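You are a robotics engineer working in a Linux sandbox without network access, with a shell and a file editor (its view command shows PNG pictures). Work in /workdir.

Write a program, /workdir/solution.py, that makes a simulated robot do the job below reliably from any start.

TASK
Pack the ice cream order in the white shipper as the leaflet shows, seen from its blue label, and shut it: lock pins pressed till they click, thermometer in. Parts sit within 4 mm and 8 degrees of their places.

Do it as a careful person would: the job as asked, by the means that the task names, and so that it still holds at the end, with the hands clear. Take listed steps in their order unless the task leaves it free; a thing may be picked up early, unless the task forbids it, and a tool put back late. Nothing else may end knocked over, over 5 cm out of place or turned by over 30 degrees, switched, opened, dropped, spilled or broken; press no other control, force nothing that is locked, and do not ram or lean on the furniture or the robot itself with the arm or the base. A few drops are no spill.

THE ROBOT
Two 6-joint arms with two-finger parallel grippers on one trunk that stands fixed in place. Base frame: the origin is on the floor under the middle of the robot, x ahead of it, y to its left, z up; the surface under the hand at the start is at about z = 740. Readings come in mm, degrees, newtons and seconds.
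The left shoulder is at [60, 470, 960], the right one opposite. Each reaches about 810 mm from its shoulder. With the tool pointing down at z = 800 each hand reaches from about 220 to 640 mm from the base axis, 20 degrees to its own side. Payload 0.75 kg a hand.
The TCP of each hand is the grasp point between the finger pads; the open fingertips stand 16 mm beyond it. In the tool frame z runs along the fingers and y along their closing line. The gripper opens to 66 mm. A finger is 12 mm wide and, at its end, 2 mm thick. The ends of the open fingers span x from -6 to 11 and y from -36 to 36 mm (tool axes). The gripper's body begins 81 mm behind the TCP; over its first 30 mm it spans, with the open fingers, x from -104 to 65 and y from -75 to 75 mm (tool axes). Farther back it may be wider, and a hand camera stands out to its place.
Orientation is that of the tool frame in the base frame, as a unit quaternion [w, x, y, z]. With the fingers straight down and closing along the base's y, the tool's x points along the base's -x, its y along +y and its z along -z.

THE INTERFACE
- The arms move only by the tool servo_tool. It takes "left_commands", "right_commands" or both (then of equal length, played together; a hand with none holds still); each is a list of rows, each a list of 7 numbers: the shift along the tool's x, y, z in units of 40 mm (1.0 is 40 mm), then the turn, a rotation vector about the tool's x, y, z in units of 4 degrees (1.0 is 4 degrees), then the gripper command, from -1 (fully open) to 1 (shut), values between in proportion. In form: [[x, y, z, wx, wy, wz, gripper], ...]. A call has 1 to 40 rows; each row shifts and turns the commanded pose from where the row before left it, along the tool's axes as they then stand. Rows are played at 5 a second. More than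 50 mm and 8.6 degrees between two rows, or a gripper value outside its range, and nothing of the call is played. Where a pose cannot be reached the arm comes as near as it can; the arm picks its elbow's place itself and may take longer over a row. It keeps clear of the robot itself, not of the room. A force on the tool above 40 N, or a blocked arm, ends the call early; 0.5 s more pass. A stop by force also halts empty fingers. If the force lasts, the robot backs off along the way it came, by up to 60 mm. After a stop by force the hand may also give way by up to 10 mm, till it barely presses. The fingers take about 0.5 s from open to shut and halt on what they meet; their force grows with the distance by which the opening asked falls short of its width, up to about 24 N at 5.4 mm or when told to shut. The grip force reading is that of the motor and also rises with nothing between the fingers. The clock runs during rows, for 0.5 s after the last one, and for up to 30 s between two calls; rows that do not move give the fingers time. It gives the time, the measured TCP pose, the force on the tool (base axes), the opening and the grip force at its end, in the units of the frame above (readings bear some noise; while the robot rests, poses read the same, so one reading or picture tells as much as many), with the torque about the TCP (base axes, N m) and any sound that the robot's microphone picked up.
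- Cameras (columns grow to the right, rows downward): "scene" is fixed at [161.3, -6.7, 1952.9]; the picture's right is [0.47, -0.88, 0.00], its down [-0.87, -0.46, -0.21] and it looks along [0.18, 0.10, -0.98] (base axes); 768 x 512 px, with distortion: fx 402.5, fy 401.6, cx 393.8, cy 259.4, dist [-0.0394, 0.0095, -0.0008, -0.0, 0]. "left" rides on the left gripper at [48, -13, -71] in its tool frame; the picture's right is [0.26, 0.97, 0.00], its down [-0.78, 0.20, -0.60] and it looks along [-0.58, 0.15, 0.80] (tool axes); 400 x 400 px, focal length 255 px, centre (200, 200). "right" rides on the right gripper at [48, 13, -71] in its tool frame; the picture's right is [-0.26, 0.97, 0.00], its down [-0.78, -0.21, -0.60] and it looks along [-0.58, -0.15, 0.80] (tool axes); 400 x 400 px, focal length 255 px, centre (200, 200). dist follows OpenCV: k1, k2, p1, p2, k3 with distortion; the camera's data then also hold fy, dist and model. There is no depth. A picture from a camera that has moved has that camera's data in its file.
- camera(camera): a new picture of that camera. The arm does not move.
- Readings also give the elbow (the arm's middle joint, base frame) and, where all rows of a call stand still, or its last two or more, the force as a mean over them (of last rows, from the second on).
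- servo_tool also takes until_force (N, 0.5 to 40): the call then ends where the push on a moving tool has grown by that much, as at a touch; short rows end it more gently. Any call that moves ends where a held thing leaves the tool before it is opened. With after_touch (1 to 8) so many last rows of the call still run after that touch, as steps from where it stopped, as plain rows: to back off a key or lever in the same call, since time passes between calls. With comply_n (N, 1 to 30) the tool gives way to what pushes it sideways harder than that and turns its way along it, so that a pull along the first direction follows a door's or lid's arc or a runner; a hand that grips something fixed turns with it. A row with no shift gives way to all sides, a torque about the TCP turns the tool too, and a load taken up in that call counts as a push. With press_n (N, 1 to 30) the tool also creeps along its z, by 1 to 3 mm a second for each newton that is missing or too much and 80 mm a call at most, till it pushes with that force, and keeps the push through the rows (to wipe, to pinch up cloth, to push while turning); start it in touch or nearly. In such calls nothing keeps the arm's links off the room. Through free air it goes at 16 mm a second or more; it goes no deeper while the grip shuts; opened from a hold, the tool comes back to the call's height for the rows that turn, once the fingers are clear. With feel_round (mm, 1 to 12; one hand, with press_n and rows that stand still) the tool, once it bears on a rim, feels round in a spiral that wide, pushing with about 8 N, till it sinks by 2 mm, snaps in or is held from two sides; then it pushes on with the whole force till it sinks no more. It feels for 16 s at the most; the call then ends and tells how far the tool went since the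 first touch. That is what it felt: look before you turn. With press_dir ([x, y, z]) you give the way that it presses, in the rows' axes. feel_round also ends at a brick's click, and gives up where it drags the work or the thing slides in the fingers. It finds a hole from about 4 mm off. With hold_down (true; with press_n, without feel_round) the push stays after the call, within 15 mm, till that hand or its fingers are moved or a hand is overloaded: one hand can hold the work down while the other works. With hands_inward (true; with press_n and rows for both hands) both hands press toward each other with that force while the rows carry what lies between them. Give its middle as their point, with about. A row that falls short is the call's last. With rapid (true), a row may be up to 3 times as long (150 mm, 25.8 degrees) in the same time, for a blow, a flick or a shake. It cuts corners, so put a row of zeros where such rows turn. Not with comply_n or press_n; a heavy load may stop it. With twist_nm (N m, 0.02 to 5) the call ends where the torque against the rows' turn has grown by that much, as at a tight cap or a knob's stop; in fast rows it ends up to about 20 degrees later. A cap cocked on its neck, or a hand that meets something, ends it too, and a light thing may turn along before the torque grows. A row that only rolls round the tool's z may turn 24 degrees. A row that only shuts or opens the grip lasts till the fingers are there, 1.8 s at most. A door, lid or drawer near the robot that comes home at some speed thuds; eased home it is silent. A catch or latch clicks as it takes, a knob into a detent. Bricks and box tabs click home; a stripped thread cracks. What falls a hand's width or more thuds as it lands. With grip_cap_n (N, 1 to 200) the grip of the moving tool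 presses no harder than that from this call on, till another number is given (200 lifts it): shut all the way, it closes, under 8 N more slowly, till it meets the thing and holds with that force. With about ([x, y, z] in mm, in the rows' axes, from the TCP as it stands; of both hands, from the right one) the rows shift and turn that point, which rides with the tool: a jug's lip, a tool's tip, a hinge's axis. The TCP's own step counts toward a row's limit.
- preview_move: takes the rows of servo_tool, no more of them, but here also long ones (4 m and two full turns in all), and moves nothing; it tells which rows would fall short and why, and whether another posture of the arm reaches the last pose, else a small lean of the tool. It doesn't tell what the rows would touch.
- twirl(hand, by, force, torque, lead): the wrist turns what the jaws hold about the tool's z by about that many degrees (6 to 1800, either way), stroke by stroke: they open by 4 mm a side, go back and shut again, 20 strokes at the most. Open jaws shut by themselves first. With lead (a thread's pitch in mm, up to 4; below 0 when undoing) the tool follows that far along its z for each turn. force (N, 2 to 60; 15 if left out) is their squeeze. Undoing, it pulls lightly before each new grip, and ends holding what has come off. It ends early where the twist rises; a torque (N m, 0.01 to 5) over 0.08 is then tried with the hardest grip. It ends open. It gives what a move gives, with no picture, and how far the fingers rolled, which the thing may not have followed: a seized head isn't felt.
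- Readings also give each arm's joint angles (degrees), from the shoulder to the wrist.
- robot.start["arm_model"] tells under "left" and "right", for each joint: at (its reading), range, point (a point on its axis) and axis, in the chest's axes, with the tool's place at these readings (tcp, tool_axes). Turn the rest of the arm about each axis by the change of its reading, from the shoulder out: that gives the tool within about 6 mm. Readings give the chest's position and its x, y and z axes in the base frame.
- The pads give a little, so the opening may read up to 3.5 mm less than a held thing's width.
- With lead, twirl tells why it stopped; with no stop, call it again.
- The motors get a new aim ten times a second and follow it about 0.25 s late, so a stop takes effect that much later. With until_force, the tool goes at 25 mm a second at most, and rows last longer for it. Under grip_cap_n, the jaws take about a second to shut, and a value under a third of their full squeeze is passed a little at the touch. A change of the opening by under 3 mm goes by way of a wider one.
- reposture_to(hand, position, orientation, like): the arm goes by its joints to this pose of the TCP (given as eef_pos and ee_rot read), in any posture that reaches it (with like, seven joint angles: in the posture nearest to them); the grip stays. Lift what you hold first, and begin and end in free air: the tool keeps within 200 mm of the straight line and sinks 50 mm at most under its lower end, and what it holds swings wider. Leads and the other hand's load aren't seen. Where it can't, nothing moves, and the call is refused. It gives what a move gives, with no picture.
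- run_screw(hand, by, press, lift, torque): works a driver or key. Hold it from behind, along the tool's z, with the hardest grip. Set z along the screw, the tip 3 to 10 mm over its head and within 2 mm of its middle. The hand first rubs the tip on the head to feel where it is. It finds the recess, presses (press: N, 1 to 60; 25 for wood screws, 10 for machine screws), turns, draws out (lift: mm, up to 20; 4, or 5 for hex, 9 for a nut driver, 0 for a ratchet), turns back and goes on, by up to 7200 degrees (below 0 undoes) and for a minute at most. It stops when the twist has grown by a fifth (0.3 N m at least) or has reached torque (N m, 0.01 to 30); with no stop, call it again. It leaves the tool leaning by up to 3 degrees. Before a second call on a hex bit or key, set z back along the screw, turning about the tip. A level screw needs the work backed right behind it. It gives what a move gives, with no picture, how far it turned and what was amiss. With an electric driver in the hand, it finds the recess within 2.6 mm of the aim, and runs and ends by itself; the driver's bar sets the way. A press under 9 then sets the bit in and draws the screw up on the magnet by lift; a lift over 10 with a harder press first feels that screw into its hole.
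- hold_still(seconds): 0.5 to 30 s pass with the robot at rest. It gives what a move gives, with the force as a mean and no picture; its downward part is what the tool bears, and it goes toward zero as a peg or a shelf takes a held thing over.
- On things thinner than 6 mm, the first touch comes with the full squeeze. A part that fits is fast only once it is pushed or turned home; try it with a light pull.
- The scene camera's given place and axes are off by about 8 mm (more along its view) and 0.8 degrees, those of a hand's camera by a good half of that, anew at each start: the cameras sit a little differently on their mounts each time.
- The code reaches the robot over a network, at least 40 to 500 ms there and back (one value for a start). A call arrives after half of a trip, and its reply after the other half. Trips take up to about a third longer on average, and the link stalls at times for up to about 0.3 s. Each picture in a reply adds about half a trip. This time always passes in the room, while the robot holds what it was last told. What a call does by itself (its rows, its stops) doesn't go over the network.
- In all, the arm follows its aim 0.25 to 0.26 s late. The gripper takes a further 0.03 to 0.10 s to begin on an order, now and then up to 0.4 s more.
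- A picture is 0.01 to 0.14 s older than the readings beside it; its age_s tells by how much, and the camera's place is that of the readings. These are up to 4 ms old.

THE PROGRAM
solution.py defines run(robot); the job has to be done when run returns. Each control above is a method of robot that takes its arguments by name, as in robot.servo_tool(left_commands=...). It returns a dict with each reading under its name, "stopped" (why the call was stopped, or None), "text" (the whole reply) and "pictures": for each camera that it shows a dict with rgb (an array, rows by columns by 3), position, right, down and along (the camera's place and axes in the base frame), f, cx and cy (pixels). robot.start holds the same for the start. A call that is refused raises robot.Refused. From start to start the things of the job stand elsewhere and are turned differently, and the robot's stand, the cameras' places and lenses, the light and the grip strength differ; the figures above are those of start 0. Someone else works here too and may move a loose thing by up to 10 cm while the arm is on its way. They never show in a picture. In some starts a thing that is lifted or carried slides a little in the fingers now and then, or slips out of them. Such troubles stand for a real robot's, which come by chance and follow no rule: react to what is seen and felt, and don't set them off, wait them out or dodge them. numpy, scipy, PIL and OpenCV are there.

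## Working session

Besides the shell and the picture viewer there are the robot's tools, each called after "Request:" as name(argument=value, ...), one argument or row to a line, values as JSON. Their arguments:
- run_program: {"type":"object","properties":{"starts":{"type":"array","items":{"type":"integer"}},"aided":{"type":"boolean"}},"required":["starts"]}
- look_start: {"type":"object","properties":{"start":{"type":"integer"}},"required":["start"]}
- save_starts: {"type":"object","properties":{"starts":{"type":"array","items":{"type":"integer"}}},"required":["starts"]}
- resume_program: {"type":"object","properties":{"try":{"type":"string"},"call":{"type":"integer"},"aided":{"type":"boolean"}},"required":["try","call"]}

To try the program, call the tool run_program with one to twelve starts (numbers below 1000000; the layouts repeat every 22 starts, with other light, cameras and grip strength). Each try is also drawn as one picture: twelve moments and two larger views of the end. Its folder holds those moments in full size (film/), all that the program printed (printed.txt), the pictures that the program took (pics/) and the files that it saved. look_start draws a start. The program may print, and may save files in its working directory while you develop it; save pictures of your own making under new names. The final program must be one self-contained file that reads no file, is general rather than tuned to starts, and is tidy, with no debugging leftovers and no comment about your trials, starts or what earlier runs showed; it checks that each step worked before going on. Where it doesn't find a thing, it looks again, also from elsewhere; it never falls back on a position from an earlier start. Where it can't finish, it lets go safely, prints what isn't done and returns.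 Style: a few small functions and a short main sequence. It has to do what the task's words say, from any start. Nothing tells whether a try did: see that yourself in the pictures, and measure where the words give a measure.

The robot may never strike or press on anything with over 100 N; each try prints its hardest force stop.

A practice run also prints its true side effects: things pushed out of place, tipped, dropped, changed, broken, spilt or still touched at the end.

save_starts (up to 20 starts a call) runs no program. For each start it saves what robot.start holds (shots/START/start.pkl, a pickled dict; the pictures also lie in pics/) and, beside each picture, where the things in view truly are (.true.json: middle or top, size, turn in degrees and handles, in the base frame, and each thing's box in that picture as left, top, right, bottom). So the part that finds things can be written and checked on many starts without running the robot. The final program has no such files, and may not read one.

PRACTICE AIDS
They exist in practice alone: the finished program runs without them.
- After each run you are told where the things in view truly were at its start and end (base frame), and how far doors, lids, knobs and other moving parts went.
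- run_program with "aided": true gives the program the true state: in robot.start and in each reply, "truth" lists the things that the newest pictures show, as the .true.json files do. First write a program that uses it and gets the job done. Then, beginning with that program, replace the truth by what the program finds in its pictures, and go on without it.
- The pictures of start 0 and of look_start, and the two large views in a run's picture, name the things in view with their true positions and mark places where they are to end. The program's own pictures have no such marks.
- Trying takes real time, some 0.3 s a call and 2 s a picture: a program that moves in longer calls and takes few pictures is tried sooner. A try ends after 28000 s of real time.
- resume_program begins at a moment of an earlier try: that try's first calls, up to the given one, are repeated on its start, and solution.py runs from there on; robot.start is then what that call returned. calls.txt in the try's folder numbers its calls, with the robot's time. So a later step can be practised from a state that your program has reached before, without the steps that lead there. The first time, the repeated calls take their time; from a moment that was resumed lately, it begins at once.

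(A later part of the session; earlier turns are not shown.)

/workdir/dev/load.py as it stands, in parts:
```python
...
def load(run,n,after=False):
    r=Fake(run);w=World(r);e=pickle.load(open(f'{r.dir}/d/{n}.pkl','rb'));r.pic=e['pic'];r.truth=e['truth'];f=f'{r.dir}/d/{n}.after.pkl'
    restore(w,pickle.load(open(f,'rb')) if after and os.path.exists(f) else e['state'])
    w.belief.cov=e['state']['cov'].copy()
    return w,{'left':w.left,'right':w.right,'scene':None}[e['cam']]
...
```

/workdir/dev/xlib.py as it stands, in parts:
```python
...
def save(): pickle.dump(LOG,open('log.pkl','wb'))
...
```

Request:
run_program(
  starts=[167,168,169,170],
)

```text
start 167: the program ran to its end; ended at 1939 s after 860 calls; force stops 0; side effects: none; picture: runs/046_start167/film.png
truly, at the start (base frame, mm): insulated shipper middle [535.0, 262.0, 788.0], turned -93.0 degrees; shipper lid middle [477.0, 649.0, 768.0], turned 7.0 degrees; slim ice brick middle [549.0, 10.0, 789.0], turned 0.0 degrees; slim ice brick middle [549.0, -40.0, 789.0], turned 0.0 degrees; slim ice brick middle [549.0, -90.0, 789.0], turned 0.0 degrees; slim ice brick middle [549.0, -140.0, 789.0], turned 0.0 degrees; strawberry ice cream cup middle [277.0, -203.0, 766.0], turned 94.0 degrees; strawberry ice cream cup middle [596.0, -259.0, 766.0], turned 38.0 degrees; chocolate ice cream cup middle [455.0, -214.0, 766.0], turned 16.0 degrees; chocolate ice cream cup middle [419.0, 10.0, 774.0], turned -90.0 degrees; pistachio ice cream cup middle [341.0, 10.0, 774.0], turned -40.0 degrees; pistachio ice cream cup middle [424.0, -103.0, 774.0], turned -62.0 degrees; long card divider middle [356.0, 290.0, 768.0], turned -90.0 degrees; short card divider middle [314.0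, 368.0, 768.0], turned -90.0 degrees; short card divider middle [314.0, 212.0, 768.0], turned -90.0 degrees; dial thermometer middle [359.0, 422.0, 778.0], turned -90.0 degrees
truly, at the end (base frame, mm): insulated shipper middle [520.0, 321.0, 788.0], turned -83.0 degrees; shipper lid middle [521.0, 321.0, 853.0], turned -83.0 degrees; dial thermometer middle [521.0, 322.0, 865.0], turned -110.0 degrees; lock pin middle [540.0, 153.0, 834.0], turned 44.0 degrees; lock pin middle [500.0, 489.0, 834.0], turned -123.0 degrees; teal t-shirt middle [461.0, -469.0, 784.0], its own corners (two of the hem, then the upper outer ends) [[473.0, -538.0, 741.0], [469.0, -328.0, 749.0], [522.0, -415.0, 741.0], [512.0, -454.0, 741.0]], the middle of its top edge [534.0, -399.0, 741.0], 14% lying open; narrow tray middle [333.0, 270.0, 767.0], turned -89.0 degrees
The order is packed and shut.

start 168: the program ran to its end; ended at 2105 s after 1027 calls; force stops 0; side effects: none; picture: runs/046_start168/film.png
truly, at the start (base frame, mm): insulated shipper middle [610.0, 225.0, 788.0], turned -93.0 degrees; shipper lid middle [475.0, 631.0, 768.0], turned 89.0 degrees; slim ice brick middle [597.0, -31.0, 789.0], turned 1.0 degrees; slim ice brick middle [598.0, -81.0, 789.0], turned 1.0 degrees; slim ice brick middle [599.0, -131.0, 789.0], turned 1.0 degrees; slim ice brick middle [600.0, -181.0, 789.0], turned 1.0 degrees; strawberry ice cream cup middle [317.0, -155.0, 766.0], turned -18.0 degrees; strawberry ice cream cup middle [469.0, -338.0, 766.0], turned -130.0 degrees; chocolate ice cream cup middle [361.0, -301.0, 766.0], turned -90.0 degrees; chocolate ice cream cup middle [684.0, -318.0, 766.0], turned -157.0 degrees; pistachio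 ice cream cup middle [389.0, -35.0, 774.0], turned -39.0 degrees; pistachio ice cream cup middle [469.0, -109.0, 774.0], turned -64.0 degrees; long card divider middle [406.0, 240.0, 768.0], turned -90.0 degrees; short card divider middle [364.0, 318.0, 768.0], turned -90.0 degrees; short card divider middle [364.0, 162.0, 768.0], turned -90.0 degrees; dial thermometer middle [331.0, 343.0, 759.0], turned -98.0 degrees
truly, at the end (base frame, mm): insulated shipper middle [565.0, 287.0, 788.0], turned -85.0 degrees; shipper lid middle [475.0, 631.0, 768.0], turned 89.0 degrees; slim ice brick middle [578.0, 167.0, 799.0], turned -175.0 degrees; slim ice brick middle [617.0, 555.0, 815.0], turned -91.0 degrees; slim ice brick middle [476.0, 280.0, 799.0], turned -85.0 degrees; slim ice brick middle [557.0, 410.0, 799.0], turned -175.0 degrees; strawberry ice cream cup middle [596.0, 356.0, 784.0], turned 7.0 degrees; strawberry ice cream cup middle [528.0, 350.0, 784.0], turned -73.0 degrees; chocolate ice cream cup middle [600.0, 290.0, 784.0], turned -56.0 degrees; chocolate ice cream cup middle [533.0, 285.0, 784.0], turned 166.0 degrees; pistachio ice cream cup middle [605.0, 224.0, 784.0], turned -20.0 degrees; pistachio ice cream cup middle [540.0, 218.0, 784.0], turned 69.0 degrees; long card divider middle [565.0, 287.0, 778.0], turned -85.0 degrees; short card divider middle [563.0, 320.0, 778.0], turned 5.0 degrees; short card divider middle [569.0, 254.0, 778.0], turned 5.0 degrees; dial thermometer middle [331.0, 343.0, 760.0], turned -98.0 degrees
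Mishap: the ice brick does not go in.
Mishap: the ice brick has swung in the fingers.
Mishap: the shipper seems to have moved.
Mishap: the ice brick has swung in the fingers.
Mishap: the ice brick cannot be grasped as it lies.
Mishap: the ice brick cannot be grasped as it lies.
Mishap: the ice brick cannot be grasped as it lies.
Mishap: the ice brick cannot be grasped as it lies.
Mishap: the ice brick cannot be grasped as it lies.
Mishap: the ice brick cannot be grasped as it lies.
Mishap: the ice brick cannot be grasped as it lies.
Mishap: the ice brick cannot be grasped as it lies.
Not done: lid, ice brick, lock pin, lock pin, thermometer.

start 169: the program ran to its end; ended at 1936 s after 1011 calls; force stops 0; side effects: none; picture: runs/046_start169/film.png
truly, at the start (base frame, mm): insulated shipper middle [697.0, 211.0, 788.0], turned 2.0 degrees; shipper lid middle [529.0, 620.0, 768.0], turned -3.0 degrees; slim ice brick middle [599.0, -40.0, 789.0], turned 0.0 degrees; slim ice brick middle [599.0, -90.0, 789.0], turned 0.0 degrees; slim ice brick middle [599.0, -140.0, 789.0], turned 0.0 degrees; slim ice brick middle [599.0, -190.0, 789.0], turned 0.0 degrees; strawberry ice cream cup middle [391.0, -115.0, 774.0], turned -90.0 degrees; strawberry ice cream cup middle [424.0, -307.0, 766.0], turned 120.0 degrees; chocolate ice cream cup middle [588.0, -269.0, 766.0], turned 139.0 degrees; chocolate ice cream cup middle [469.0, -40.0, 774.0], turned -90.0 degrees; pistachio ice cream cup middle [391.0, -40.0, 774.0], turned -40.0 degrees; pistachio ice cream cup middle [469.0, -115.0, 774.0], turned -65.0 degrees; long card divider middle [406.0, 240.0, 768.0], turned -90.0 degrees; short card divider middle [364.0, 318.0, 768.0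], turned -90.0 degrees; short card divider middle [364.0, 162.0, 768.0], turned -90.0 degrees; dial thermometer middle [409.0, 413.0, 759.0], turned -168.0 degrees
truly, at the end (base frame, mm): insulated shipper middle [561.0, 305.0, 788.0], turned -84.0 degrees; shipper lid middle [561.0, 306.0, 853.0], turned -84.0 degrees; dial thermometer middle [562.0, 307.0, 865.0], turned 92.0 degrees; lock pin middle [543.0, 473.0, 834.0], turned -142.0 degrees; lock pin middle [579.0, 137.0, 834.0], turned 53.0 degrees; teal t-shirt middle [511.0, -519.0, 784.0], its own corners (two of the hem, then the upper outer ends) [[523.0, -588.0, 741.0], [519.0, -378.0, 749.0], [573.0, -465.0, 741.0], [562.0, -504.0, 741.0]], the middle of its top edge [584.0, -449.0, 741.0], 14% lying open; narrow tray middle [385.0, 220.0, 767.0], turned -90.0 degrees; frozen goods tray middle [516.0, -115.0, 751.0], turned -90.0 degrees
The order is packed and shut.

start 170: the program ran to its end; ended at 2402 s after 1124 calls; force stops 0; side effects: none; picture: runs/046_start170/film.png
truly, at the start (base frame, mm): insulated shipper middle [531.0, 62.0, 788.0], turned -94.0 degrees; shipper lid middle [498.0, 476.0, 768.0], turned -83.0 degrees; slim ice brick middle [549.0, -190.0, 789.0], turned 0.0 degrees; slim ice brick middle [549.0, -240.0, 789.0], turned 0.0 degrees; slim ice brick middle [549.0, -290.0, 789.0], turned 0.0 degrees; slim ice brick middle [549.0, -340.0, 789.0], turned 0.0 degrees; strawberry ice cream cup middle [341.0, -265.0, 774.0], turned -90.0 degrees; strawberry ice cream cup middle [428.0, -452.0, 766.0], turned 123.0 degrees; chocolate ice cream cup middle [520.0, -427.0, 766.0], turned -70.0 degrees; chocolate ice cream cup middle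 [419.0, -190.0, 774.0], turned -90.0 degrees; pistachio ice cream cup middle [341.0, -190.0, 774.0], turned -40.0 degrees; pistachio ice cream cup middle [322.0, -463.0, 766.0], turned -97.0 degrees; long card divider middle [356.0, 90.0, 768.0], turned -90.0 degrees; short card divider middle [314.0, 168.0, 768.0], turned -90.0 degrees; short card divider middle [314.0, 12.0, 768.0], turned -90.0 degrees; dial thermometer middle [259.0, 119.0, 769.0], turned -170.0 degrees
truly, at the end (base frame, mm): insulated shipper middle [522.0, 98.0, 788.0], turned -83.0 degrees; shipper lid middle [523.0, 98.0, 853.0], turned -83.0 degrees; dial thermometer middle [524.0, 97.0, 865.0], turned -8.0 degrees; lock pin middle [541.0, -70.0, 834.0], turned -165.0 degrees; lock pin middle [502.0, 266.0, 833.0], turned 77.0 degrees; teal t-shirt middle [461.0, -669.0, 784.0], its own corners (two of the hem, then the upper outer ends) [[473.0, -738.0, 741.0], [469.0, -528.0, 749.0], [522.0, -615.0, 741.0], [512.0, -654.0, 741.0]], the middle of its top edge [534.0, -599.0, 741.0], 14% lying open; frozen goods tray middle [466.0, -265.0, 751.0], turned -90.0 degrees
Mishap: the right arm did not get there (stopped in row 7 (right hand): the held thing left the tool; the commanded pose is now the measured one).
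The order is packed and shut.
```

View /workdir/runs/046_start168/film.png

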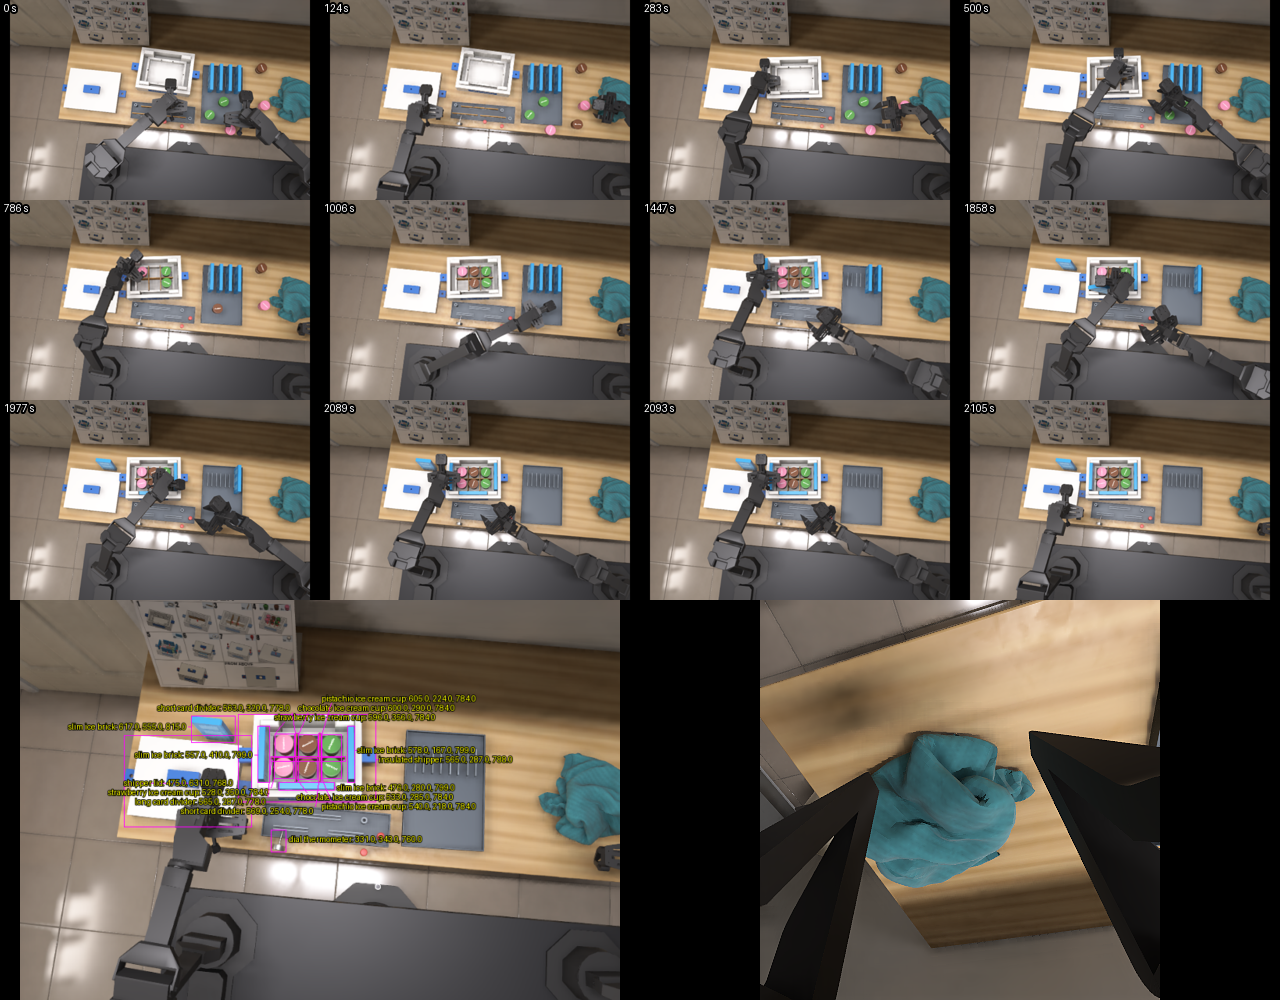

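View /workdir/runs/046_start169/film.png

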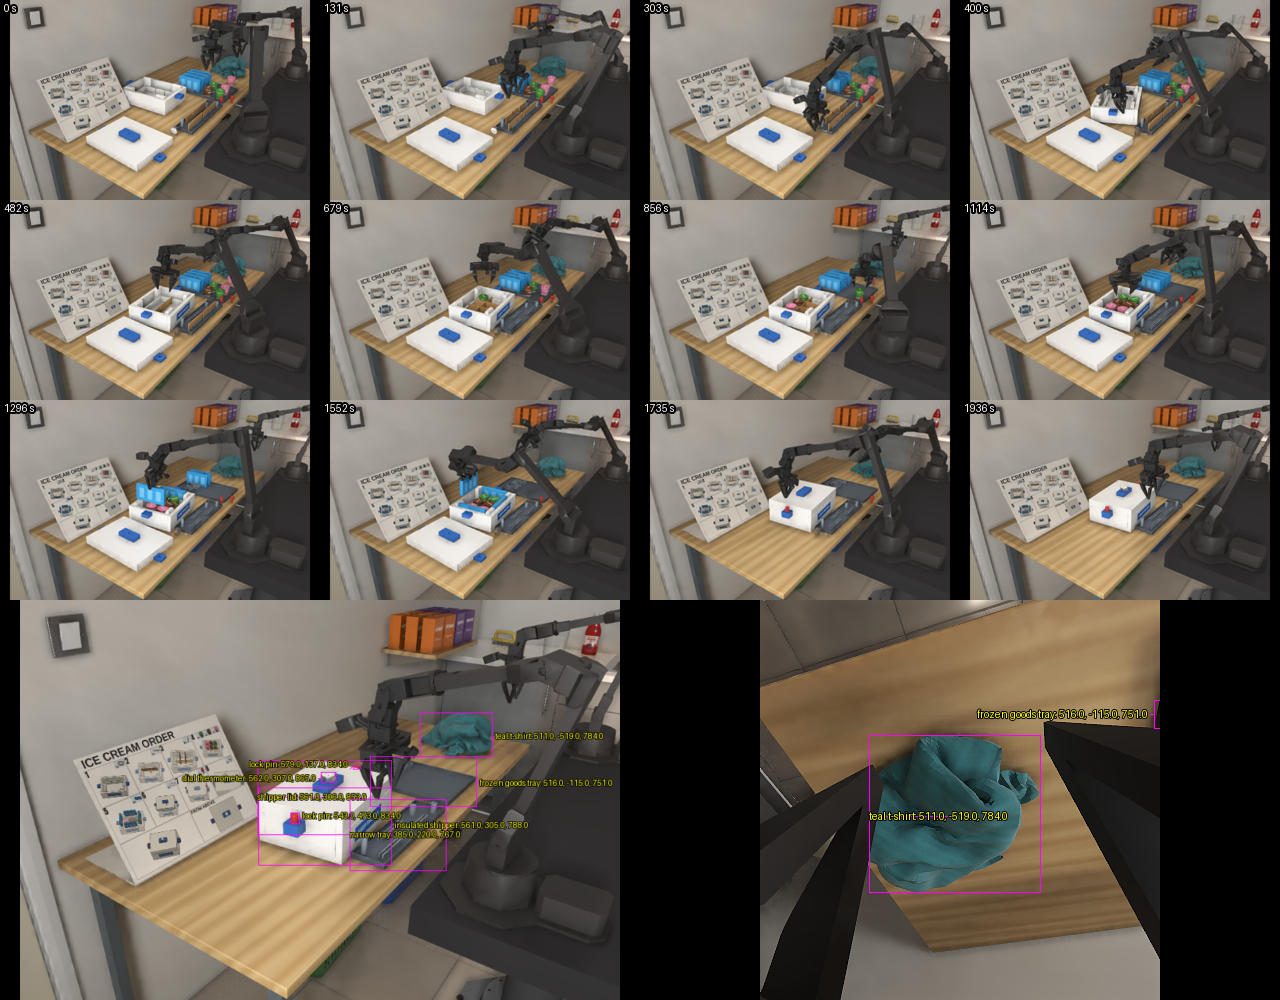

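```bash
cd /workdir && ls runs/046_start168 && ls runs/046_start168/pics | wc -l && cat runs/046_start168/printed.txt | head -30 && head -c 1500 runs/046_start168/calls.txt && echo
```

```text
calls.txt
film
film.png
pics
printed.txt
solution.py
500
Mishap: the ice brick does not go in.
Mishap: the ice brick has swung in the fingers.
Mishap: the shipper seems to have moved.
Mishap: the ice brick has swung in the fingers.
Mishap: the ice brick cannot be grasped as it lies.
Mishap: the ice brick cannot be grasped as it lies.
Mishap: the ice brick cannot be grasped as it lies.
Mishap: the ice brick cannot be grasped as it lies.
Mishap: the ice brick cannot be grasped as it lies.
Mishap: the ice brick cannot be grasped as it lies.
Mishap: the ice brick cannot be grasped as it lies.
Mishap: the ice brick cannot be grasped as it lies.
Not done: lid, ice brick, lock pin, lock pin, thermometer.
1 0.8 s reposture_to
2 1.6 s reposture_to
3 6.3 s servo_tool
4 11.0 s servo_tool
5 11.1 s camera
6 45.4 s servo_tool
7 45.5 s camera
8 46.3 s camera
9 50.7 s servo_tool
10 50.8 s camera
11 57.0 s servo_tool
12 57.1 s camera
13 62.0 s servo_tool
14 62.1 s camera
15 65.8 s servo_tool
16 65.9 s camera
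17 73.2 s servo_tool
18 73.3 s camera
19 77.3 s servo_tool
20 84.1 s servo_tool
21 84.2 s camera
22 85.0 s camera
23 88.7 s servo_tool
24 88.8 s camera
25 95.8 s servo_tool
26 95.9 s camera
27 100.6 s servo_tool
28 100.7 s camera
29 104.6 s servo_tool
30 104.7 s camera
31 108.9 s servo_tool
32 109.0 s camera
33 116.5 s servo_tool
34 116.5 s camera
35 124.1 s servo_tool
36 124.2 s camera
37 131.1 s servo_tool
38 131.2 s camera
39 138.4 s servo_tool
40 138.5 s camera
41 146.8 s servo_tool
42 146.9 s camera
43 152.6 s servo_tool
44 152.7 s camera
45 160.0 s servo_tool
46 160.1 s camera
47 166.6 s servo_tool
48 166.8 s camera
49 173.5 s servo_tool
50 173.6 s camera
51 179.4 s servo_tool
52 179.5 s camera
53 191.3 s servo_tool
54 191.4 s camera
55 197.9 s servo_tool
56 198.0 s camera
57 204.4 s servo_tool
58 204.5 s camera
59 204.8 s camera
60 209.1 s servo_tool
61 209.2 s camera
62 211.8 s servo_tool
63 211.9 s camera
64 214.3 s servo_tool
65 215.5 s servo_tool
66 216.7 s servo_tool
67 218.7 s servo_tool
68 223.3 s servo_tool
69 228.4 s servo_tool
70 228.5 s camera
71 228.8 s camera
72 230.8 s servo_tool
73 230.9 s camera
74 231.3 s camera
75 234.1 s servo_tool
76 235.5 s servo_tool
77
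```

```bash
cd /workdir && ls runs/046_start168/pics | sed -n '1,6p;495,500p'; ls runs/046_start168/film; awk '$2>1150 && $2<1620' runs/046_start168/calls.txt | awk 'NR%8==0' | head -40; grep -n "does not go in\|has swung\|seems to have moved\|cannot be grasped as it lies" solution.py
```

```text
000_left.json
000_left.png
000_right.json
000_right.png
000_scene.json
000_scene.png
981_left.json
981_left.png
983_right.json
983_right.png
984_left.json
984_left.png
00_0s.png
01_124s.png
02_283s.png
03_500s.png
04_786s.png
05_1006s.png
06_1447s.png
07_1858s.png
08_1977s.png
09_2089s.png
10_2093s.png
11_2105s.png
603 1162.0 s servo_tool
611 1173.7 s camera
619 1186.0 s servo_tool
627 1206.2 s servo_tool
635 1218.7 s servo_tool
643 1237.9 s servo_tool
651 1255.2 s servo_tool
659 1268.1 s servo_tool
667 1292.0 s servo_tool
675 1316.0 s servo_tool
683 1326.1 s servo_tool
691 1345.0 s servo_tool
699 1373.9 s servo_tool
707 1384.5 s camera
715 1403.2 s servo_tool
723 1432.3 s servo_tool
731 1443.8 s camera
739 1455.5 s servo_tool
747 1484.9 s servo_tool
755 1514.4 s servo_tool
763 1523.9 s servo_tool
771 1536.4 s servo_tool
779 1560.5 s servo_tool
787 1580.5 s servo_tool
795 1609.9 s servo_tool
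1699:        raise Unreachable(f"the {thing.name} cannot be grasped as it lies")
1940:            raise Trouble(f"the {arm.held.name} has swung in the fingers")
1953:            lose(place.host, "seems to have moved")
1954:    raise Trouble(f"the {arm.held.name} does not go in")
2215:    raise Trouble(f"the {spare[0].name} cannot be grasped as it lies")
```

```bash
cd /workdir && ls src && cat src/z_main.py | head -220
```

```text
a_geometry.py
b_shapes.py
c_kinds.py
d_belief.py
e_vision.py
f_arm.py
g_world.py
h_moves.py
i_find.py
j_plan.py
k_skills.py
l_drag.py
z_main.py
# ---------------------------------------------------------------- the job

def take_stock(world):
    """Draws the empty hands clear, and finds again what is lost or no longer shows in its place."""
    for arm in world.arms:
        if arm.held:
            with contextlib.suppress(Trouble):
                check_hold(arm)
        if not arm.held and arm.opening < OPEN:
            withdraw(world, arm)
    world.look()
    for thing in sorted(world.things, key=lambda thing: thing.found):
        if not thing.found or thing.misses > 1 and not thing.home and thing.parent not in world.arms:
            note("STOCK", thing.name, thing.found, thing.misses)  #D
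            find_again(world, thing)


def review(world):
    """Looks over the packed parts; those that do not sit right are to be done again."""
    packed = [thing for thing in world.things if thing.home]
    for thing in packed:
        thing.loosen(1, 1, 1)
    views = [inspect(world, point, 300) for point in carry(world.shipper.pose, [(-70, 0, 80), (70, 0, 80)])]
    for thing in packed:
        note("review", thing.name, *thing.home.misfit(thing.pose), [view.shares.get(thing) and round(float(view.shares[thing]), 2) for view in views])  #D
        if thing in world.cups + world.bricks and not world.lid.parent:
            verify(world, thing, views)
        elif all(view.shows(thing, MISS) is False for view in views):
            thing.found = False
        elif not any(view.shows(thing) for view in views):
            continue
        if not (thing.found and thing.home.holds(thing, 1.3)):
            thing.home = None
    return all(thing.home for thing in packed)


def secure_pins(world):
    """Puts pins that balance on their tips right beside a tray into the rack's sockets, lest a nudge topple them."""
    for pin in world.pins:
        tip = pin.pose[:3, 3]
        if pin.pose[Z, Z] > 0.9 and tip[Z] < TABLE + 4 < world.terrain(pin).height(tip, 10):
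            if sockets := free_sockets(world, pin):
                with contextlib.suppress(Unreachable):
                    bring(world, pin, sockets)


def prepare(world, kinds):
    """Makes ready to pack things of these kinds."""
    for arm in world.arms:
        if arm.held and arm.held.kind not in kinds:
            set_aside(world, arm.held, [arm])
    if world.lid.parent:
        return
    if not (world.left.held or world.right.held):
        secure_pins(world)
    draw_near(world)
    if LID in kinds:
        make_room(world, [world.shipper.pose])


def fill(world, seats):
    """Puts the part that is nearest to hand in one of the seats."""
    kinds = [seat.kind for seat in seats]
    prepare(world, kinds)
    spare = [thing for thing in world.things if not thing.home and thing.kind in kinds]
    spare.sort(key=lambda thing: (thing.parent not in world.arms, abs(thing.middle - world.shipper.middle)[Y]))
    for thing in spare:
        with contextlib.suppress(Unreachable):
            seat = bring(world, thing, [seat for seat in seats if seat.kind is thing.kind])
            thing.put(thing.pose, seat.host)
            thing.loosen(1, 1, 1)
            if thing.kind is PIN:
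                press_home(world, thing, seat)
            thing.home, world.left.shunned, world.right.shunned = seat, [], []
            verdict(world, thing, thing.home)  #D
            return
    raise Trouble(f"the {spare[0].name} cannot be grasped as it lies")


def advance(world):
    """Does the next bit of the job; tells whether all is done and checked."""
    if not world.room:
        survey(world)
    take_stock(world)
    for seats in filter(None, map(world.open_seats, world.steps)):
        if seats[0].kind is not LID or world.lid.parent or review(world):
            fill(world, seats)
        return False
    return review(world)


def clear_hands(world):
    """Sets down what is still held, at the last on whatever is beneath it, and takes the hands away."""
    for last, arm in itertools.product((False, False, True), world.arms):
        with contextlib.suppress(Trouble, world.robot.Refused):
            if arm.held and last:
                arm.slide(raised(arm, arm.pose, -world.terrain().gap(carry(arm.pose, hand_points(arm)), 0)), 5)
            elif arm.held:
                set_aside(world, arm.held, [arm])
            if arm.opening < OPEN:
                withdraw(world, arm)
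    for arm in world.arms:
        with contextlib.suppress(Trouble, world.robot.Refused):
            step_back(world, arm)


def run(robot):
    robot = Logged(robot)  #D
    world, tries, done = World(robot), collections.Counter(), False
    resume(robot, world)  #D
    while not done and tries[len(world.open_seats())] < 8:
        tries[len(world.open_seats())] += 1
        try:
            done = advance(world)
        except (Trouble, robot.Refused, ValueError) as trouble:
            print(f"Mishap: {trouble}.")
            for arm in world.arms:
                arm.shunned.append(arm.angles)
            note("MISHAP", trouble)  #D
            checkpoint(world, "mishap")  #D
    clear_hands(world)
    kinds = [seat.kind for seat in world.open_seats()]
    parts = [thing.name for thing in world.things if thing.kind in kinds and not thing.home]
    print("The order is packed and shut." if done else f"Not done: {', '.join(parts) or 'the last check'}.")
    finish(world)  #D
```

```bash
cd /workdir && python - <<'E'
import glob,os
from PIL import Image, ImageDraw
fs=[f for f in glob.glob('runs/046_start168/pics/*.png') if 668<=int(os.path.basename(f).split('_')[0])<=760]
fs.sort(key=lambda f:int(os.path.basename(f).split('_')[0]))
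print(len(fs))
fs=fs[:30]
W=250
im=Image.new('RGB',(W*6,W*((len(fs)+5)//6)))
for i,f in enumerate(fs):
    p=Image.open(f).convert('RGB'); p.thumbnail((W,W))
    ImageDraw.Draw(p).text((3,3),os.path.basename(f),fill=(255,255,0))
    im.paste(p,(i%6*W,i//6*W))
im.save('tmp/m168.png')
E
sed -n 1905,2060p solution.py
```

```text
16
    stations = [place.pose @ station @ spin for station in place.entry] or [at(z=place.depth + 5) @ place.pose @ spin]
    arm.settle(holding(arm, stations[0]), 1.0 if place.host else 3.0)
    if not all(lower(arm, station) for station in stations[1:]):
        return False
    if thing.kind in (LONG, SHORT) and place.entry:
        measure(world, arm, place, again=True)
        if abs(thing.pose[Z, X]) > 0.028:
            return False
    return lower(arm, at(z=place.drop) @ place.pose @ spin, 9)


def release(world, arm, place, pose):
    """Lets go of the held thing and looks whether it has come to rest at about this pose."""
    thing = arm.held
    check_hold(arm)
    thing.put(pose, place.host)
    thing.loosen(2.5, 3, 2.5)
    withdraw(world, arm)
    views = []
    if place.host:
        place.host.loosen(1.5, 0.7)
        views.append(world.look(arm.other))
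    views.append(confirm(world, arm, thing))
    if place.entry:
        verify(world, thing, views)


def put(world, arm, place, spin):
    """Carries the held thing to a place, lines it up by sight and sets it in."""
    def over(height):
        return holding(arm, at(z=place.depth + height) @ place.pose @ spin)

    def line_up(again):
        views.extend(measure(world, arm, place, again))
        if abs(to_step(arm.held.local @ inv(hold))[4]) > 12:
            raise Trouble(f"the {arm.held.name} has swung in the fingers")

    hold, views = arm.held.local, []
    travel(world, arm, over(22))
    for _ in range(4):
        line_up(False)
        if place.host:
            arm.slide(over(12))
            line_up(True)
        if set_in(world, arm, place, spin):
            return release(world, arm, place, place.pose @ spin)
        arm.slide(over(22), 6)
        if place.host and not any(view.shows(place.host, FAIR) for view in views):
            lose(place.host, "seems to have moved")
    raise Trouble(f"the {arm.held.name} does not go in")


def bring(world, thing, goals):
    """Gets a thing to one of the places, in several moves if need be, and tells to which."""
    for _ in range(6):
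        if thing.parent in world.arms:
            arm, stops = thing.parent, detours(world, thing, goals, [thing.parent])
            put(world, arm, *cheapest_stop(world, arm, stops | last_resorts(world, arm)))
        near = min(goals, key=lambda goal: goal.misfit(thing.pose))
        if near.misfit(thing.pose)[0] < 12 and not near.holds(thing):
            thing.loosen(2, 2, 2)
            inspect(world, thing.middle, 150 + thing.shape.radius, aslant)
        if near.holds(thing):
            return near
        arm, grasp, stops = plan(world, thing, goals)
        take(world, arm, thing, grasp)
        put(world, arm, *cheapest_stop(world, arm, stops))
    raise Trouble(f"the {thing.name} does not stay in its place")


def set_aside(world, thing, arms):
    terrain = Terrain(world.parts(thing) + world.reserved)
    places = [place for place in free_places(world, thing, arms) if handy(world, thing.kind, place.pose, terrain)]
    if not places:
        raise Trouble(f"there is no room to set the {thing.name} down")
    bring(world, thing, places)


def bear_down(arm, pin, end):
    """Pushes the fingertips toward a pose, firmly at least, and harder till the pin clicks or they slip off it."""
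    arm.slide(end, 2, learn=False)
    for push in (4, 7, 10, 13, 16, 19, 22):
        miss = (arm.pose - end)[:3, 3]
        if (push <= 10 or not pin.clicked) and norm(miss[:2]) < 8 and miss[Z] > -4:
            arm.follow([solve_joints(arm.side, end)], False, push)
    arm.slide(raised(arm, end, 18), 6, learn=False)


def press_home(world, pin, seat):
    """Presses a pin that stands in its hole home with the shut fingers; one that will not click is taken out."""
    for _ in range(3):
        costs = {arm: options(arm, PIN, PRESSES, pin.pose, 28, world.terrain(pin), SLACK)[1] for arm in world.arms}
        arm = min(costs, key=lambda arm: costs[arm].min())
        touch = cheapest_grasp(pin, costs[arm], PRESSES)
        approach(world, arm, pin, touch)
        arm.grip(1)
        arm.settle(raised(arm, pin.pose @ touch.pose, 5), 1.2, 8)
        home = at(z=(seat.pose - pin.pose)[Z, 3]) @ pin.pose
        bear_down(arm, pin, raised(arm, home @ touch.pose, -1))
        pin.put(home if pin.clicked else pin.pose, seat.host)
        pin.loosen(1, 1, 3)
        withdraw(world, arm)
        confirm(world, arm, pin)
        if pin.clicked:
            return
    set_aside(world, pin, [arm])
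    raise Trouble("the lock pin does not click")


# ---------------------------------------------------------------- pulling the shipper within reach

FOOTPRINT = SHIPPER.shape.points[(SHIPPER.shape.points[:, Z] < 1) | (abs(SHIPPER.shape.points[:, X]) > 187)][::3]
FINGER_ROOM = Shape([block(-25, 25, -40, 40, 0, 90)])


def flat_poses(spots):
    """Poses on the table for rows of x, y and yaw."""
    return at(spots[..., 0], spots[..., 1], TABLE) @ about(Z, spots[..., 2])


def spot_of(pose):
    return np.r_[pose[:2, 3], np.degrees(np.arctan2(pose[Y, X], pose[X, X]))]


def packing_needs(world):
    """For each open seat that is hard to reach: the arms, the tool poses on the shipper, their costs and the lift."""
    pose = world.shipper.pose
    for seat in world.open_seats():
        if seat.kind in (LONG, SHORT, BRICK, LID, PIN):
            terrain = Terrain([(SHIPPER.shape, pose)] + [(LID.shape, pose @ at(z=85))] * (seat.kind is PIN))
            tools, costs = options(None, seat.kind, seat.kind.grasps, at(z=4) @ seat.pose, 0, terrain, 6)
            good = (costs < 5) & (tools[..., Z, Z] < -0.6)
            arms = world.arms if seat.kind in (BRICK, PIN) else [world.left]
            yield arms, inv(pose) @ tools[good], costs[good], seat.depth


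def cheapest_spot(seed, free, cost):
    """The cheapest free spot about a seed, found by drawing ever closer samples."""
    spots = seed[None]
    for spread in ([90, 90, 15], [25, 25, 6], [8, 12, 3], [3, 6, 1]):
        tries = np.vstack([spots, spots[RANDOM.integers(len(spots), size=8000)] + RANDOM.normal(0, spread, (8000, 3))])
        tries = tries[free(tries, 5)][:200]
        spots = tries[np.argsort(cost(tries))[:6]] if len(tries) else spots
    return spots[0]


def drag_route(world, movable):
    """Poses along a free way to where the shipper is easiest to pack; none if it stands well enough."""
    pose, first = world.shipper.pose, world.dividers[0]
    terrain = Terrain(world.parts(world.shipper, *movable) + [(FINGER_ROOM, first.pose)] * (not first.home))
    start, needs = spot_of(pose), list(packing_needs(world))

    def free(spots, margin):
        points = carry(flat_poses(spots), FOOTPRINT)
        trodden = (abs(carry(inv(pose), points)[..., :2]) < SHIPPER.shape.high[:2] + 20).all(-1)
        allowed = (points[..., X] > world.room[0][X]) & (points[..., X] < BACK) & (points[..., Y] < world.room[1][Y])
```

View /workdir/tmp/m168.png

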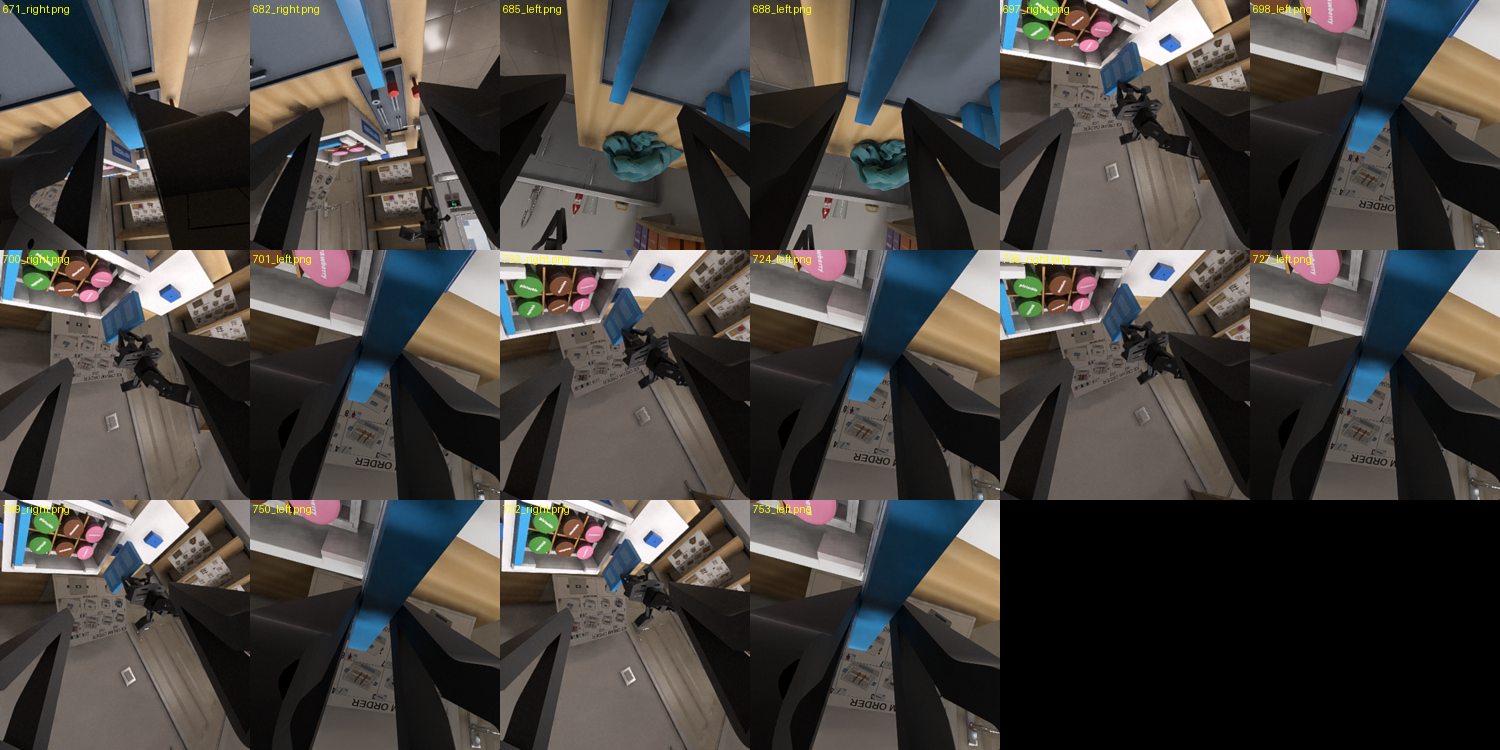

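```bash
cd /workdir && python - <<'E'
import glob,os
from PIL import Image, ImageDraw
fs=[f for f in glob.glob('runs/046_start168/pics/*.png') if 761<=int(os.path.basename(f).split('_')[0])<=880]
fs.sort(key=lambda f:int(os.path.basename(f).split('_')[0]))
print(len(fs))
fs=fs[:36]
W=250
im=Image.new('RGB',(W*6,W*((len(fs)+5)//6)))
for i,f in enumerate(fs):
    p=Image.open(f).convert('RGB'); p.thumbnail((W,W))
    ImageDraw.Draw(p).text((3,3),os.path.basename(f),fill=(255,255,0))
    im.paste(p,(i%6*W,i//6*W))
im.save('tmp/m168.png')
fs=['05_1006s','06_1447s','11_2105s']
ims=[Image.open(f'runs/046_start168/film/{f}.png').convert('RGB') for f in fs]
print(ims[0].size)
w,h=ims[0].size
box=(int(w*.2),int(h*.2),int(w*.65),int(h*.6))
cs=[i.crop(box).resize(((box[2]-box[0])*2,(box[3]-box[1])*2),Image.LANCZOS) for i in ims]
o=Image.new('RGB',(cs[0].width,cs[0].height*3))
for i,c in enumerate(cs): o.paste(c,(0,i*c.height))
o.save('tmp/f168.png')
E
```

```text
17
(640, 400)
```

View /workdir/tmp/m168.png

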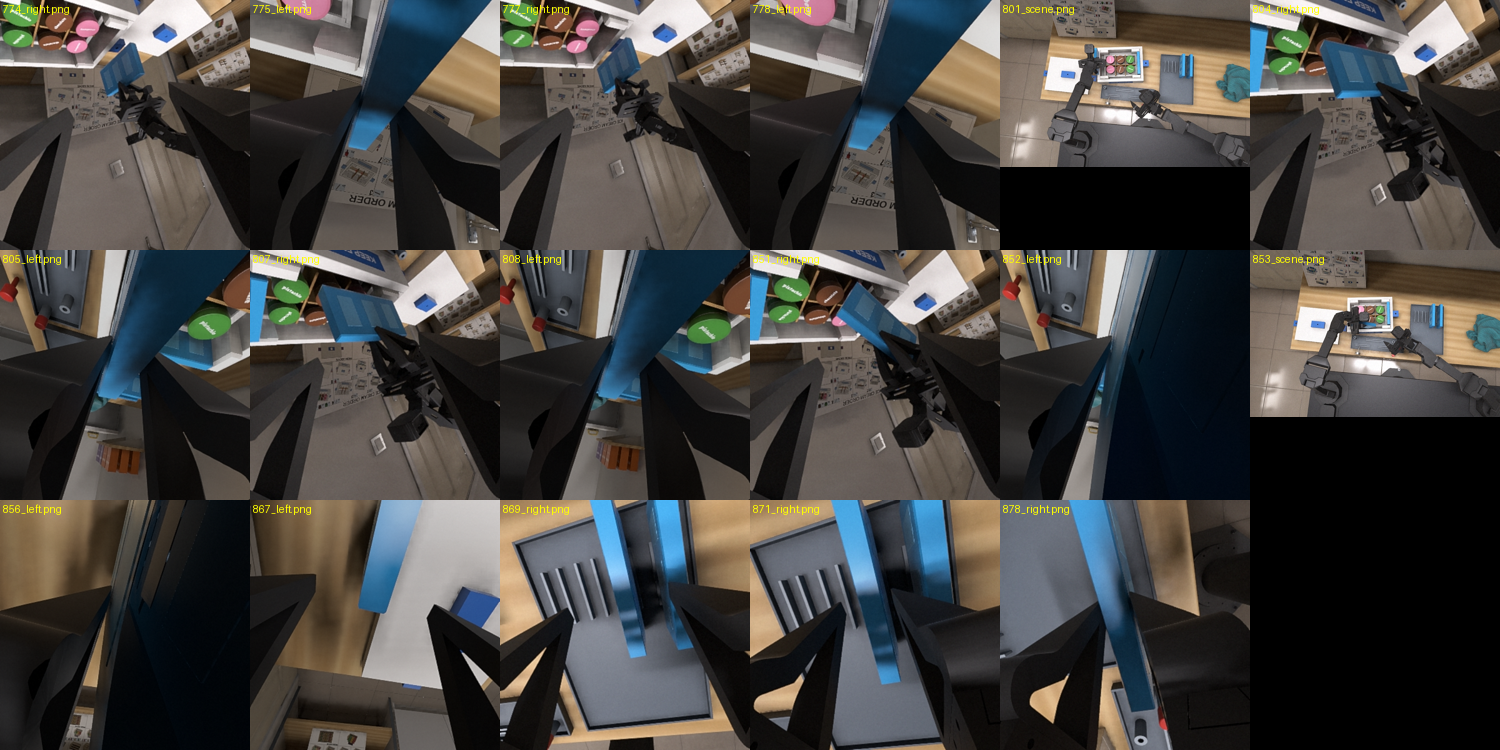

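View /workdir/tmp/f168.png

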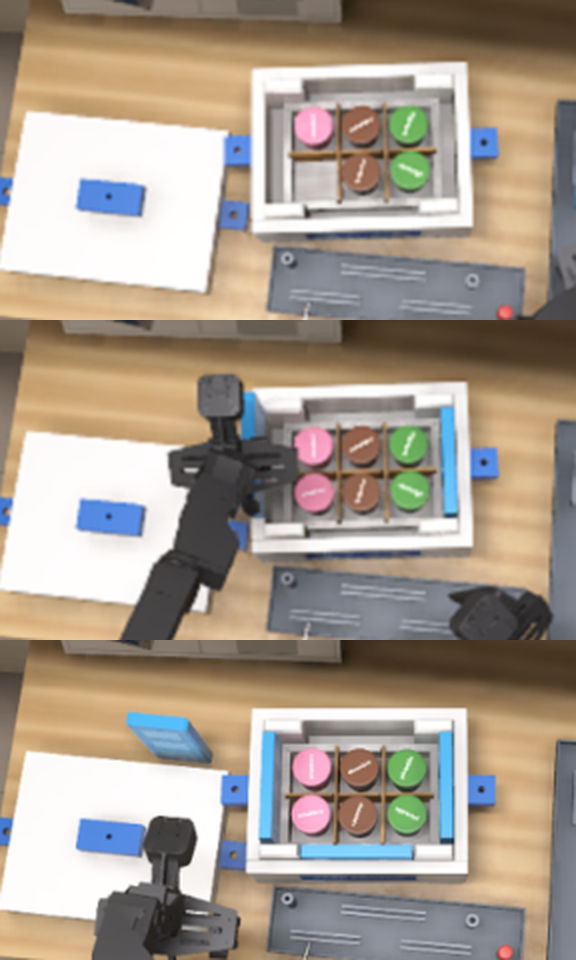

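```bash
cd /workdir && grep -n "def holds" -A8 solution.py | head -30; python - <<'E'
import glob,os,json
import numpy as np, cv2
from PIL import Image, ImageDraw
runs=[f'045_start{s}' for s in (159,160,162,164,165,166)]+[f'046_start{s}' for s in (167,169,170)]
W=400
out=Image.new('RGB',(W*4,W*5))
k=0
chosen={}
for r in runs:
    fs=[f for f in glob.glob(f'runs/{r}/pics/*.png') if 'scene' not in f]
    fs.sort(key=lambda f:int(os.path.basename(f).split('_')[0]))
    good=[]
    for f in fs[len(fs)//2:]:
        h=cv2.cvtColor(cv2.imread(f),cv2.COLOR_BGR2HSV)
        g=((h[...,0]>40)&(h[...,0]<70)&(h[...,1]>110)&(h[...,2]>50)).sum()
        p=((h[...,0]>155)&(h[...,0]<175)&(h[...,1]>60)&(h[...,1]<170)&(h[...,2]>90)).sum()
        j=json.load(open(f[:-4]+'.json'))
        al=j.get('along') or j.get('camera',{}).get('along')
        if g>600 and p>600 and (al is None or al[2]<-0.75): good.append(f)
    chosen[r]=good[-2:]
    for f in good[-2:]:
        im=Image.open(f).convert('RGB'); ImageDraw.Draw(im).text((3,3),r+' '+os.path.basename(f),fill=(255,255,0))
        out.paste(im,(k%4*W,k//4*W)); k+=1
out.save('tmp/inside.png'); print(chosen)
E
```

```text
1019:    def holds(self, thing, lenience=1.0):
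1020-        distance, angle = self.misfit(thing.pose)
1021-        return max(distance, angle / 1.8) < self.leeway * lenience
1022-
1023-
1024-def divider_entry(kind):
1025-    """A divider goes in with one end first; that end is butted against its groove before the other comes down."""
1026-    slant = about(Y, np.degrees(5 / kind.shape.high[X]))
1027-    return at(z=44), at(-2, 0, 35) @ slant, at(-2, 0, 28) @ slant, at(2.5, 0, 28) @ slant, at(2, 0, 18)
{'045_start159': ['runs/045_start159/pics/795_left.png', 'runs/045_start159/pics/870_left.png'], '045_start160': ['runs/045_start160/pics/533_left.png', 'runs/045_start160/pics/749_left.png'], '045_start162': ['runs/045_start162/pics/835_left.png', 'runs/045_start162/pics/837_left.png'], '045_start164': ['runs/045_start164/pics/911_left.png', 'runs/045_start164/pics/913_left.png'], '045_start165': ['runs/045_start165/pics/785_left.png', 'runs/045_start165/pics/847_left.png'], '045_start166': ['runs/045_start166/pics/795_left.png', 'runs/045_start166/pics/797_left.png'], '046_start167': ['runs/046_start167/pics/741_left.png', 'runs/046_start167/pics/743_left.png'], '046_start169': ['runs/046_start169/pics/805_left.png', 'runs/046_start169/pics/872_left.png'], '046_start170': ['runs/046_start170/pics/930_right.png']}
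```

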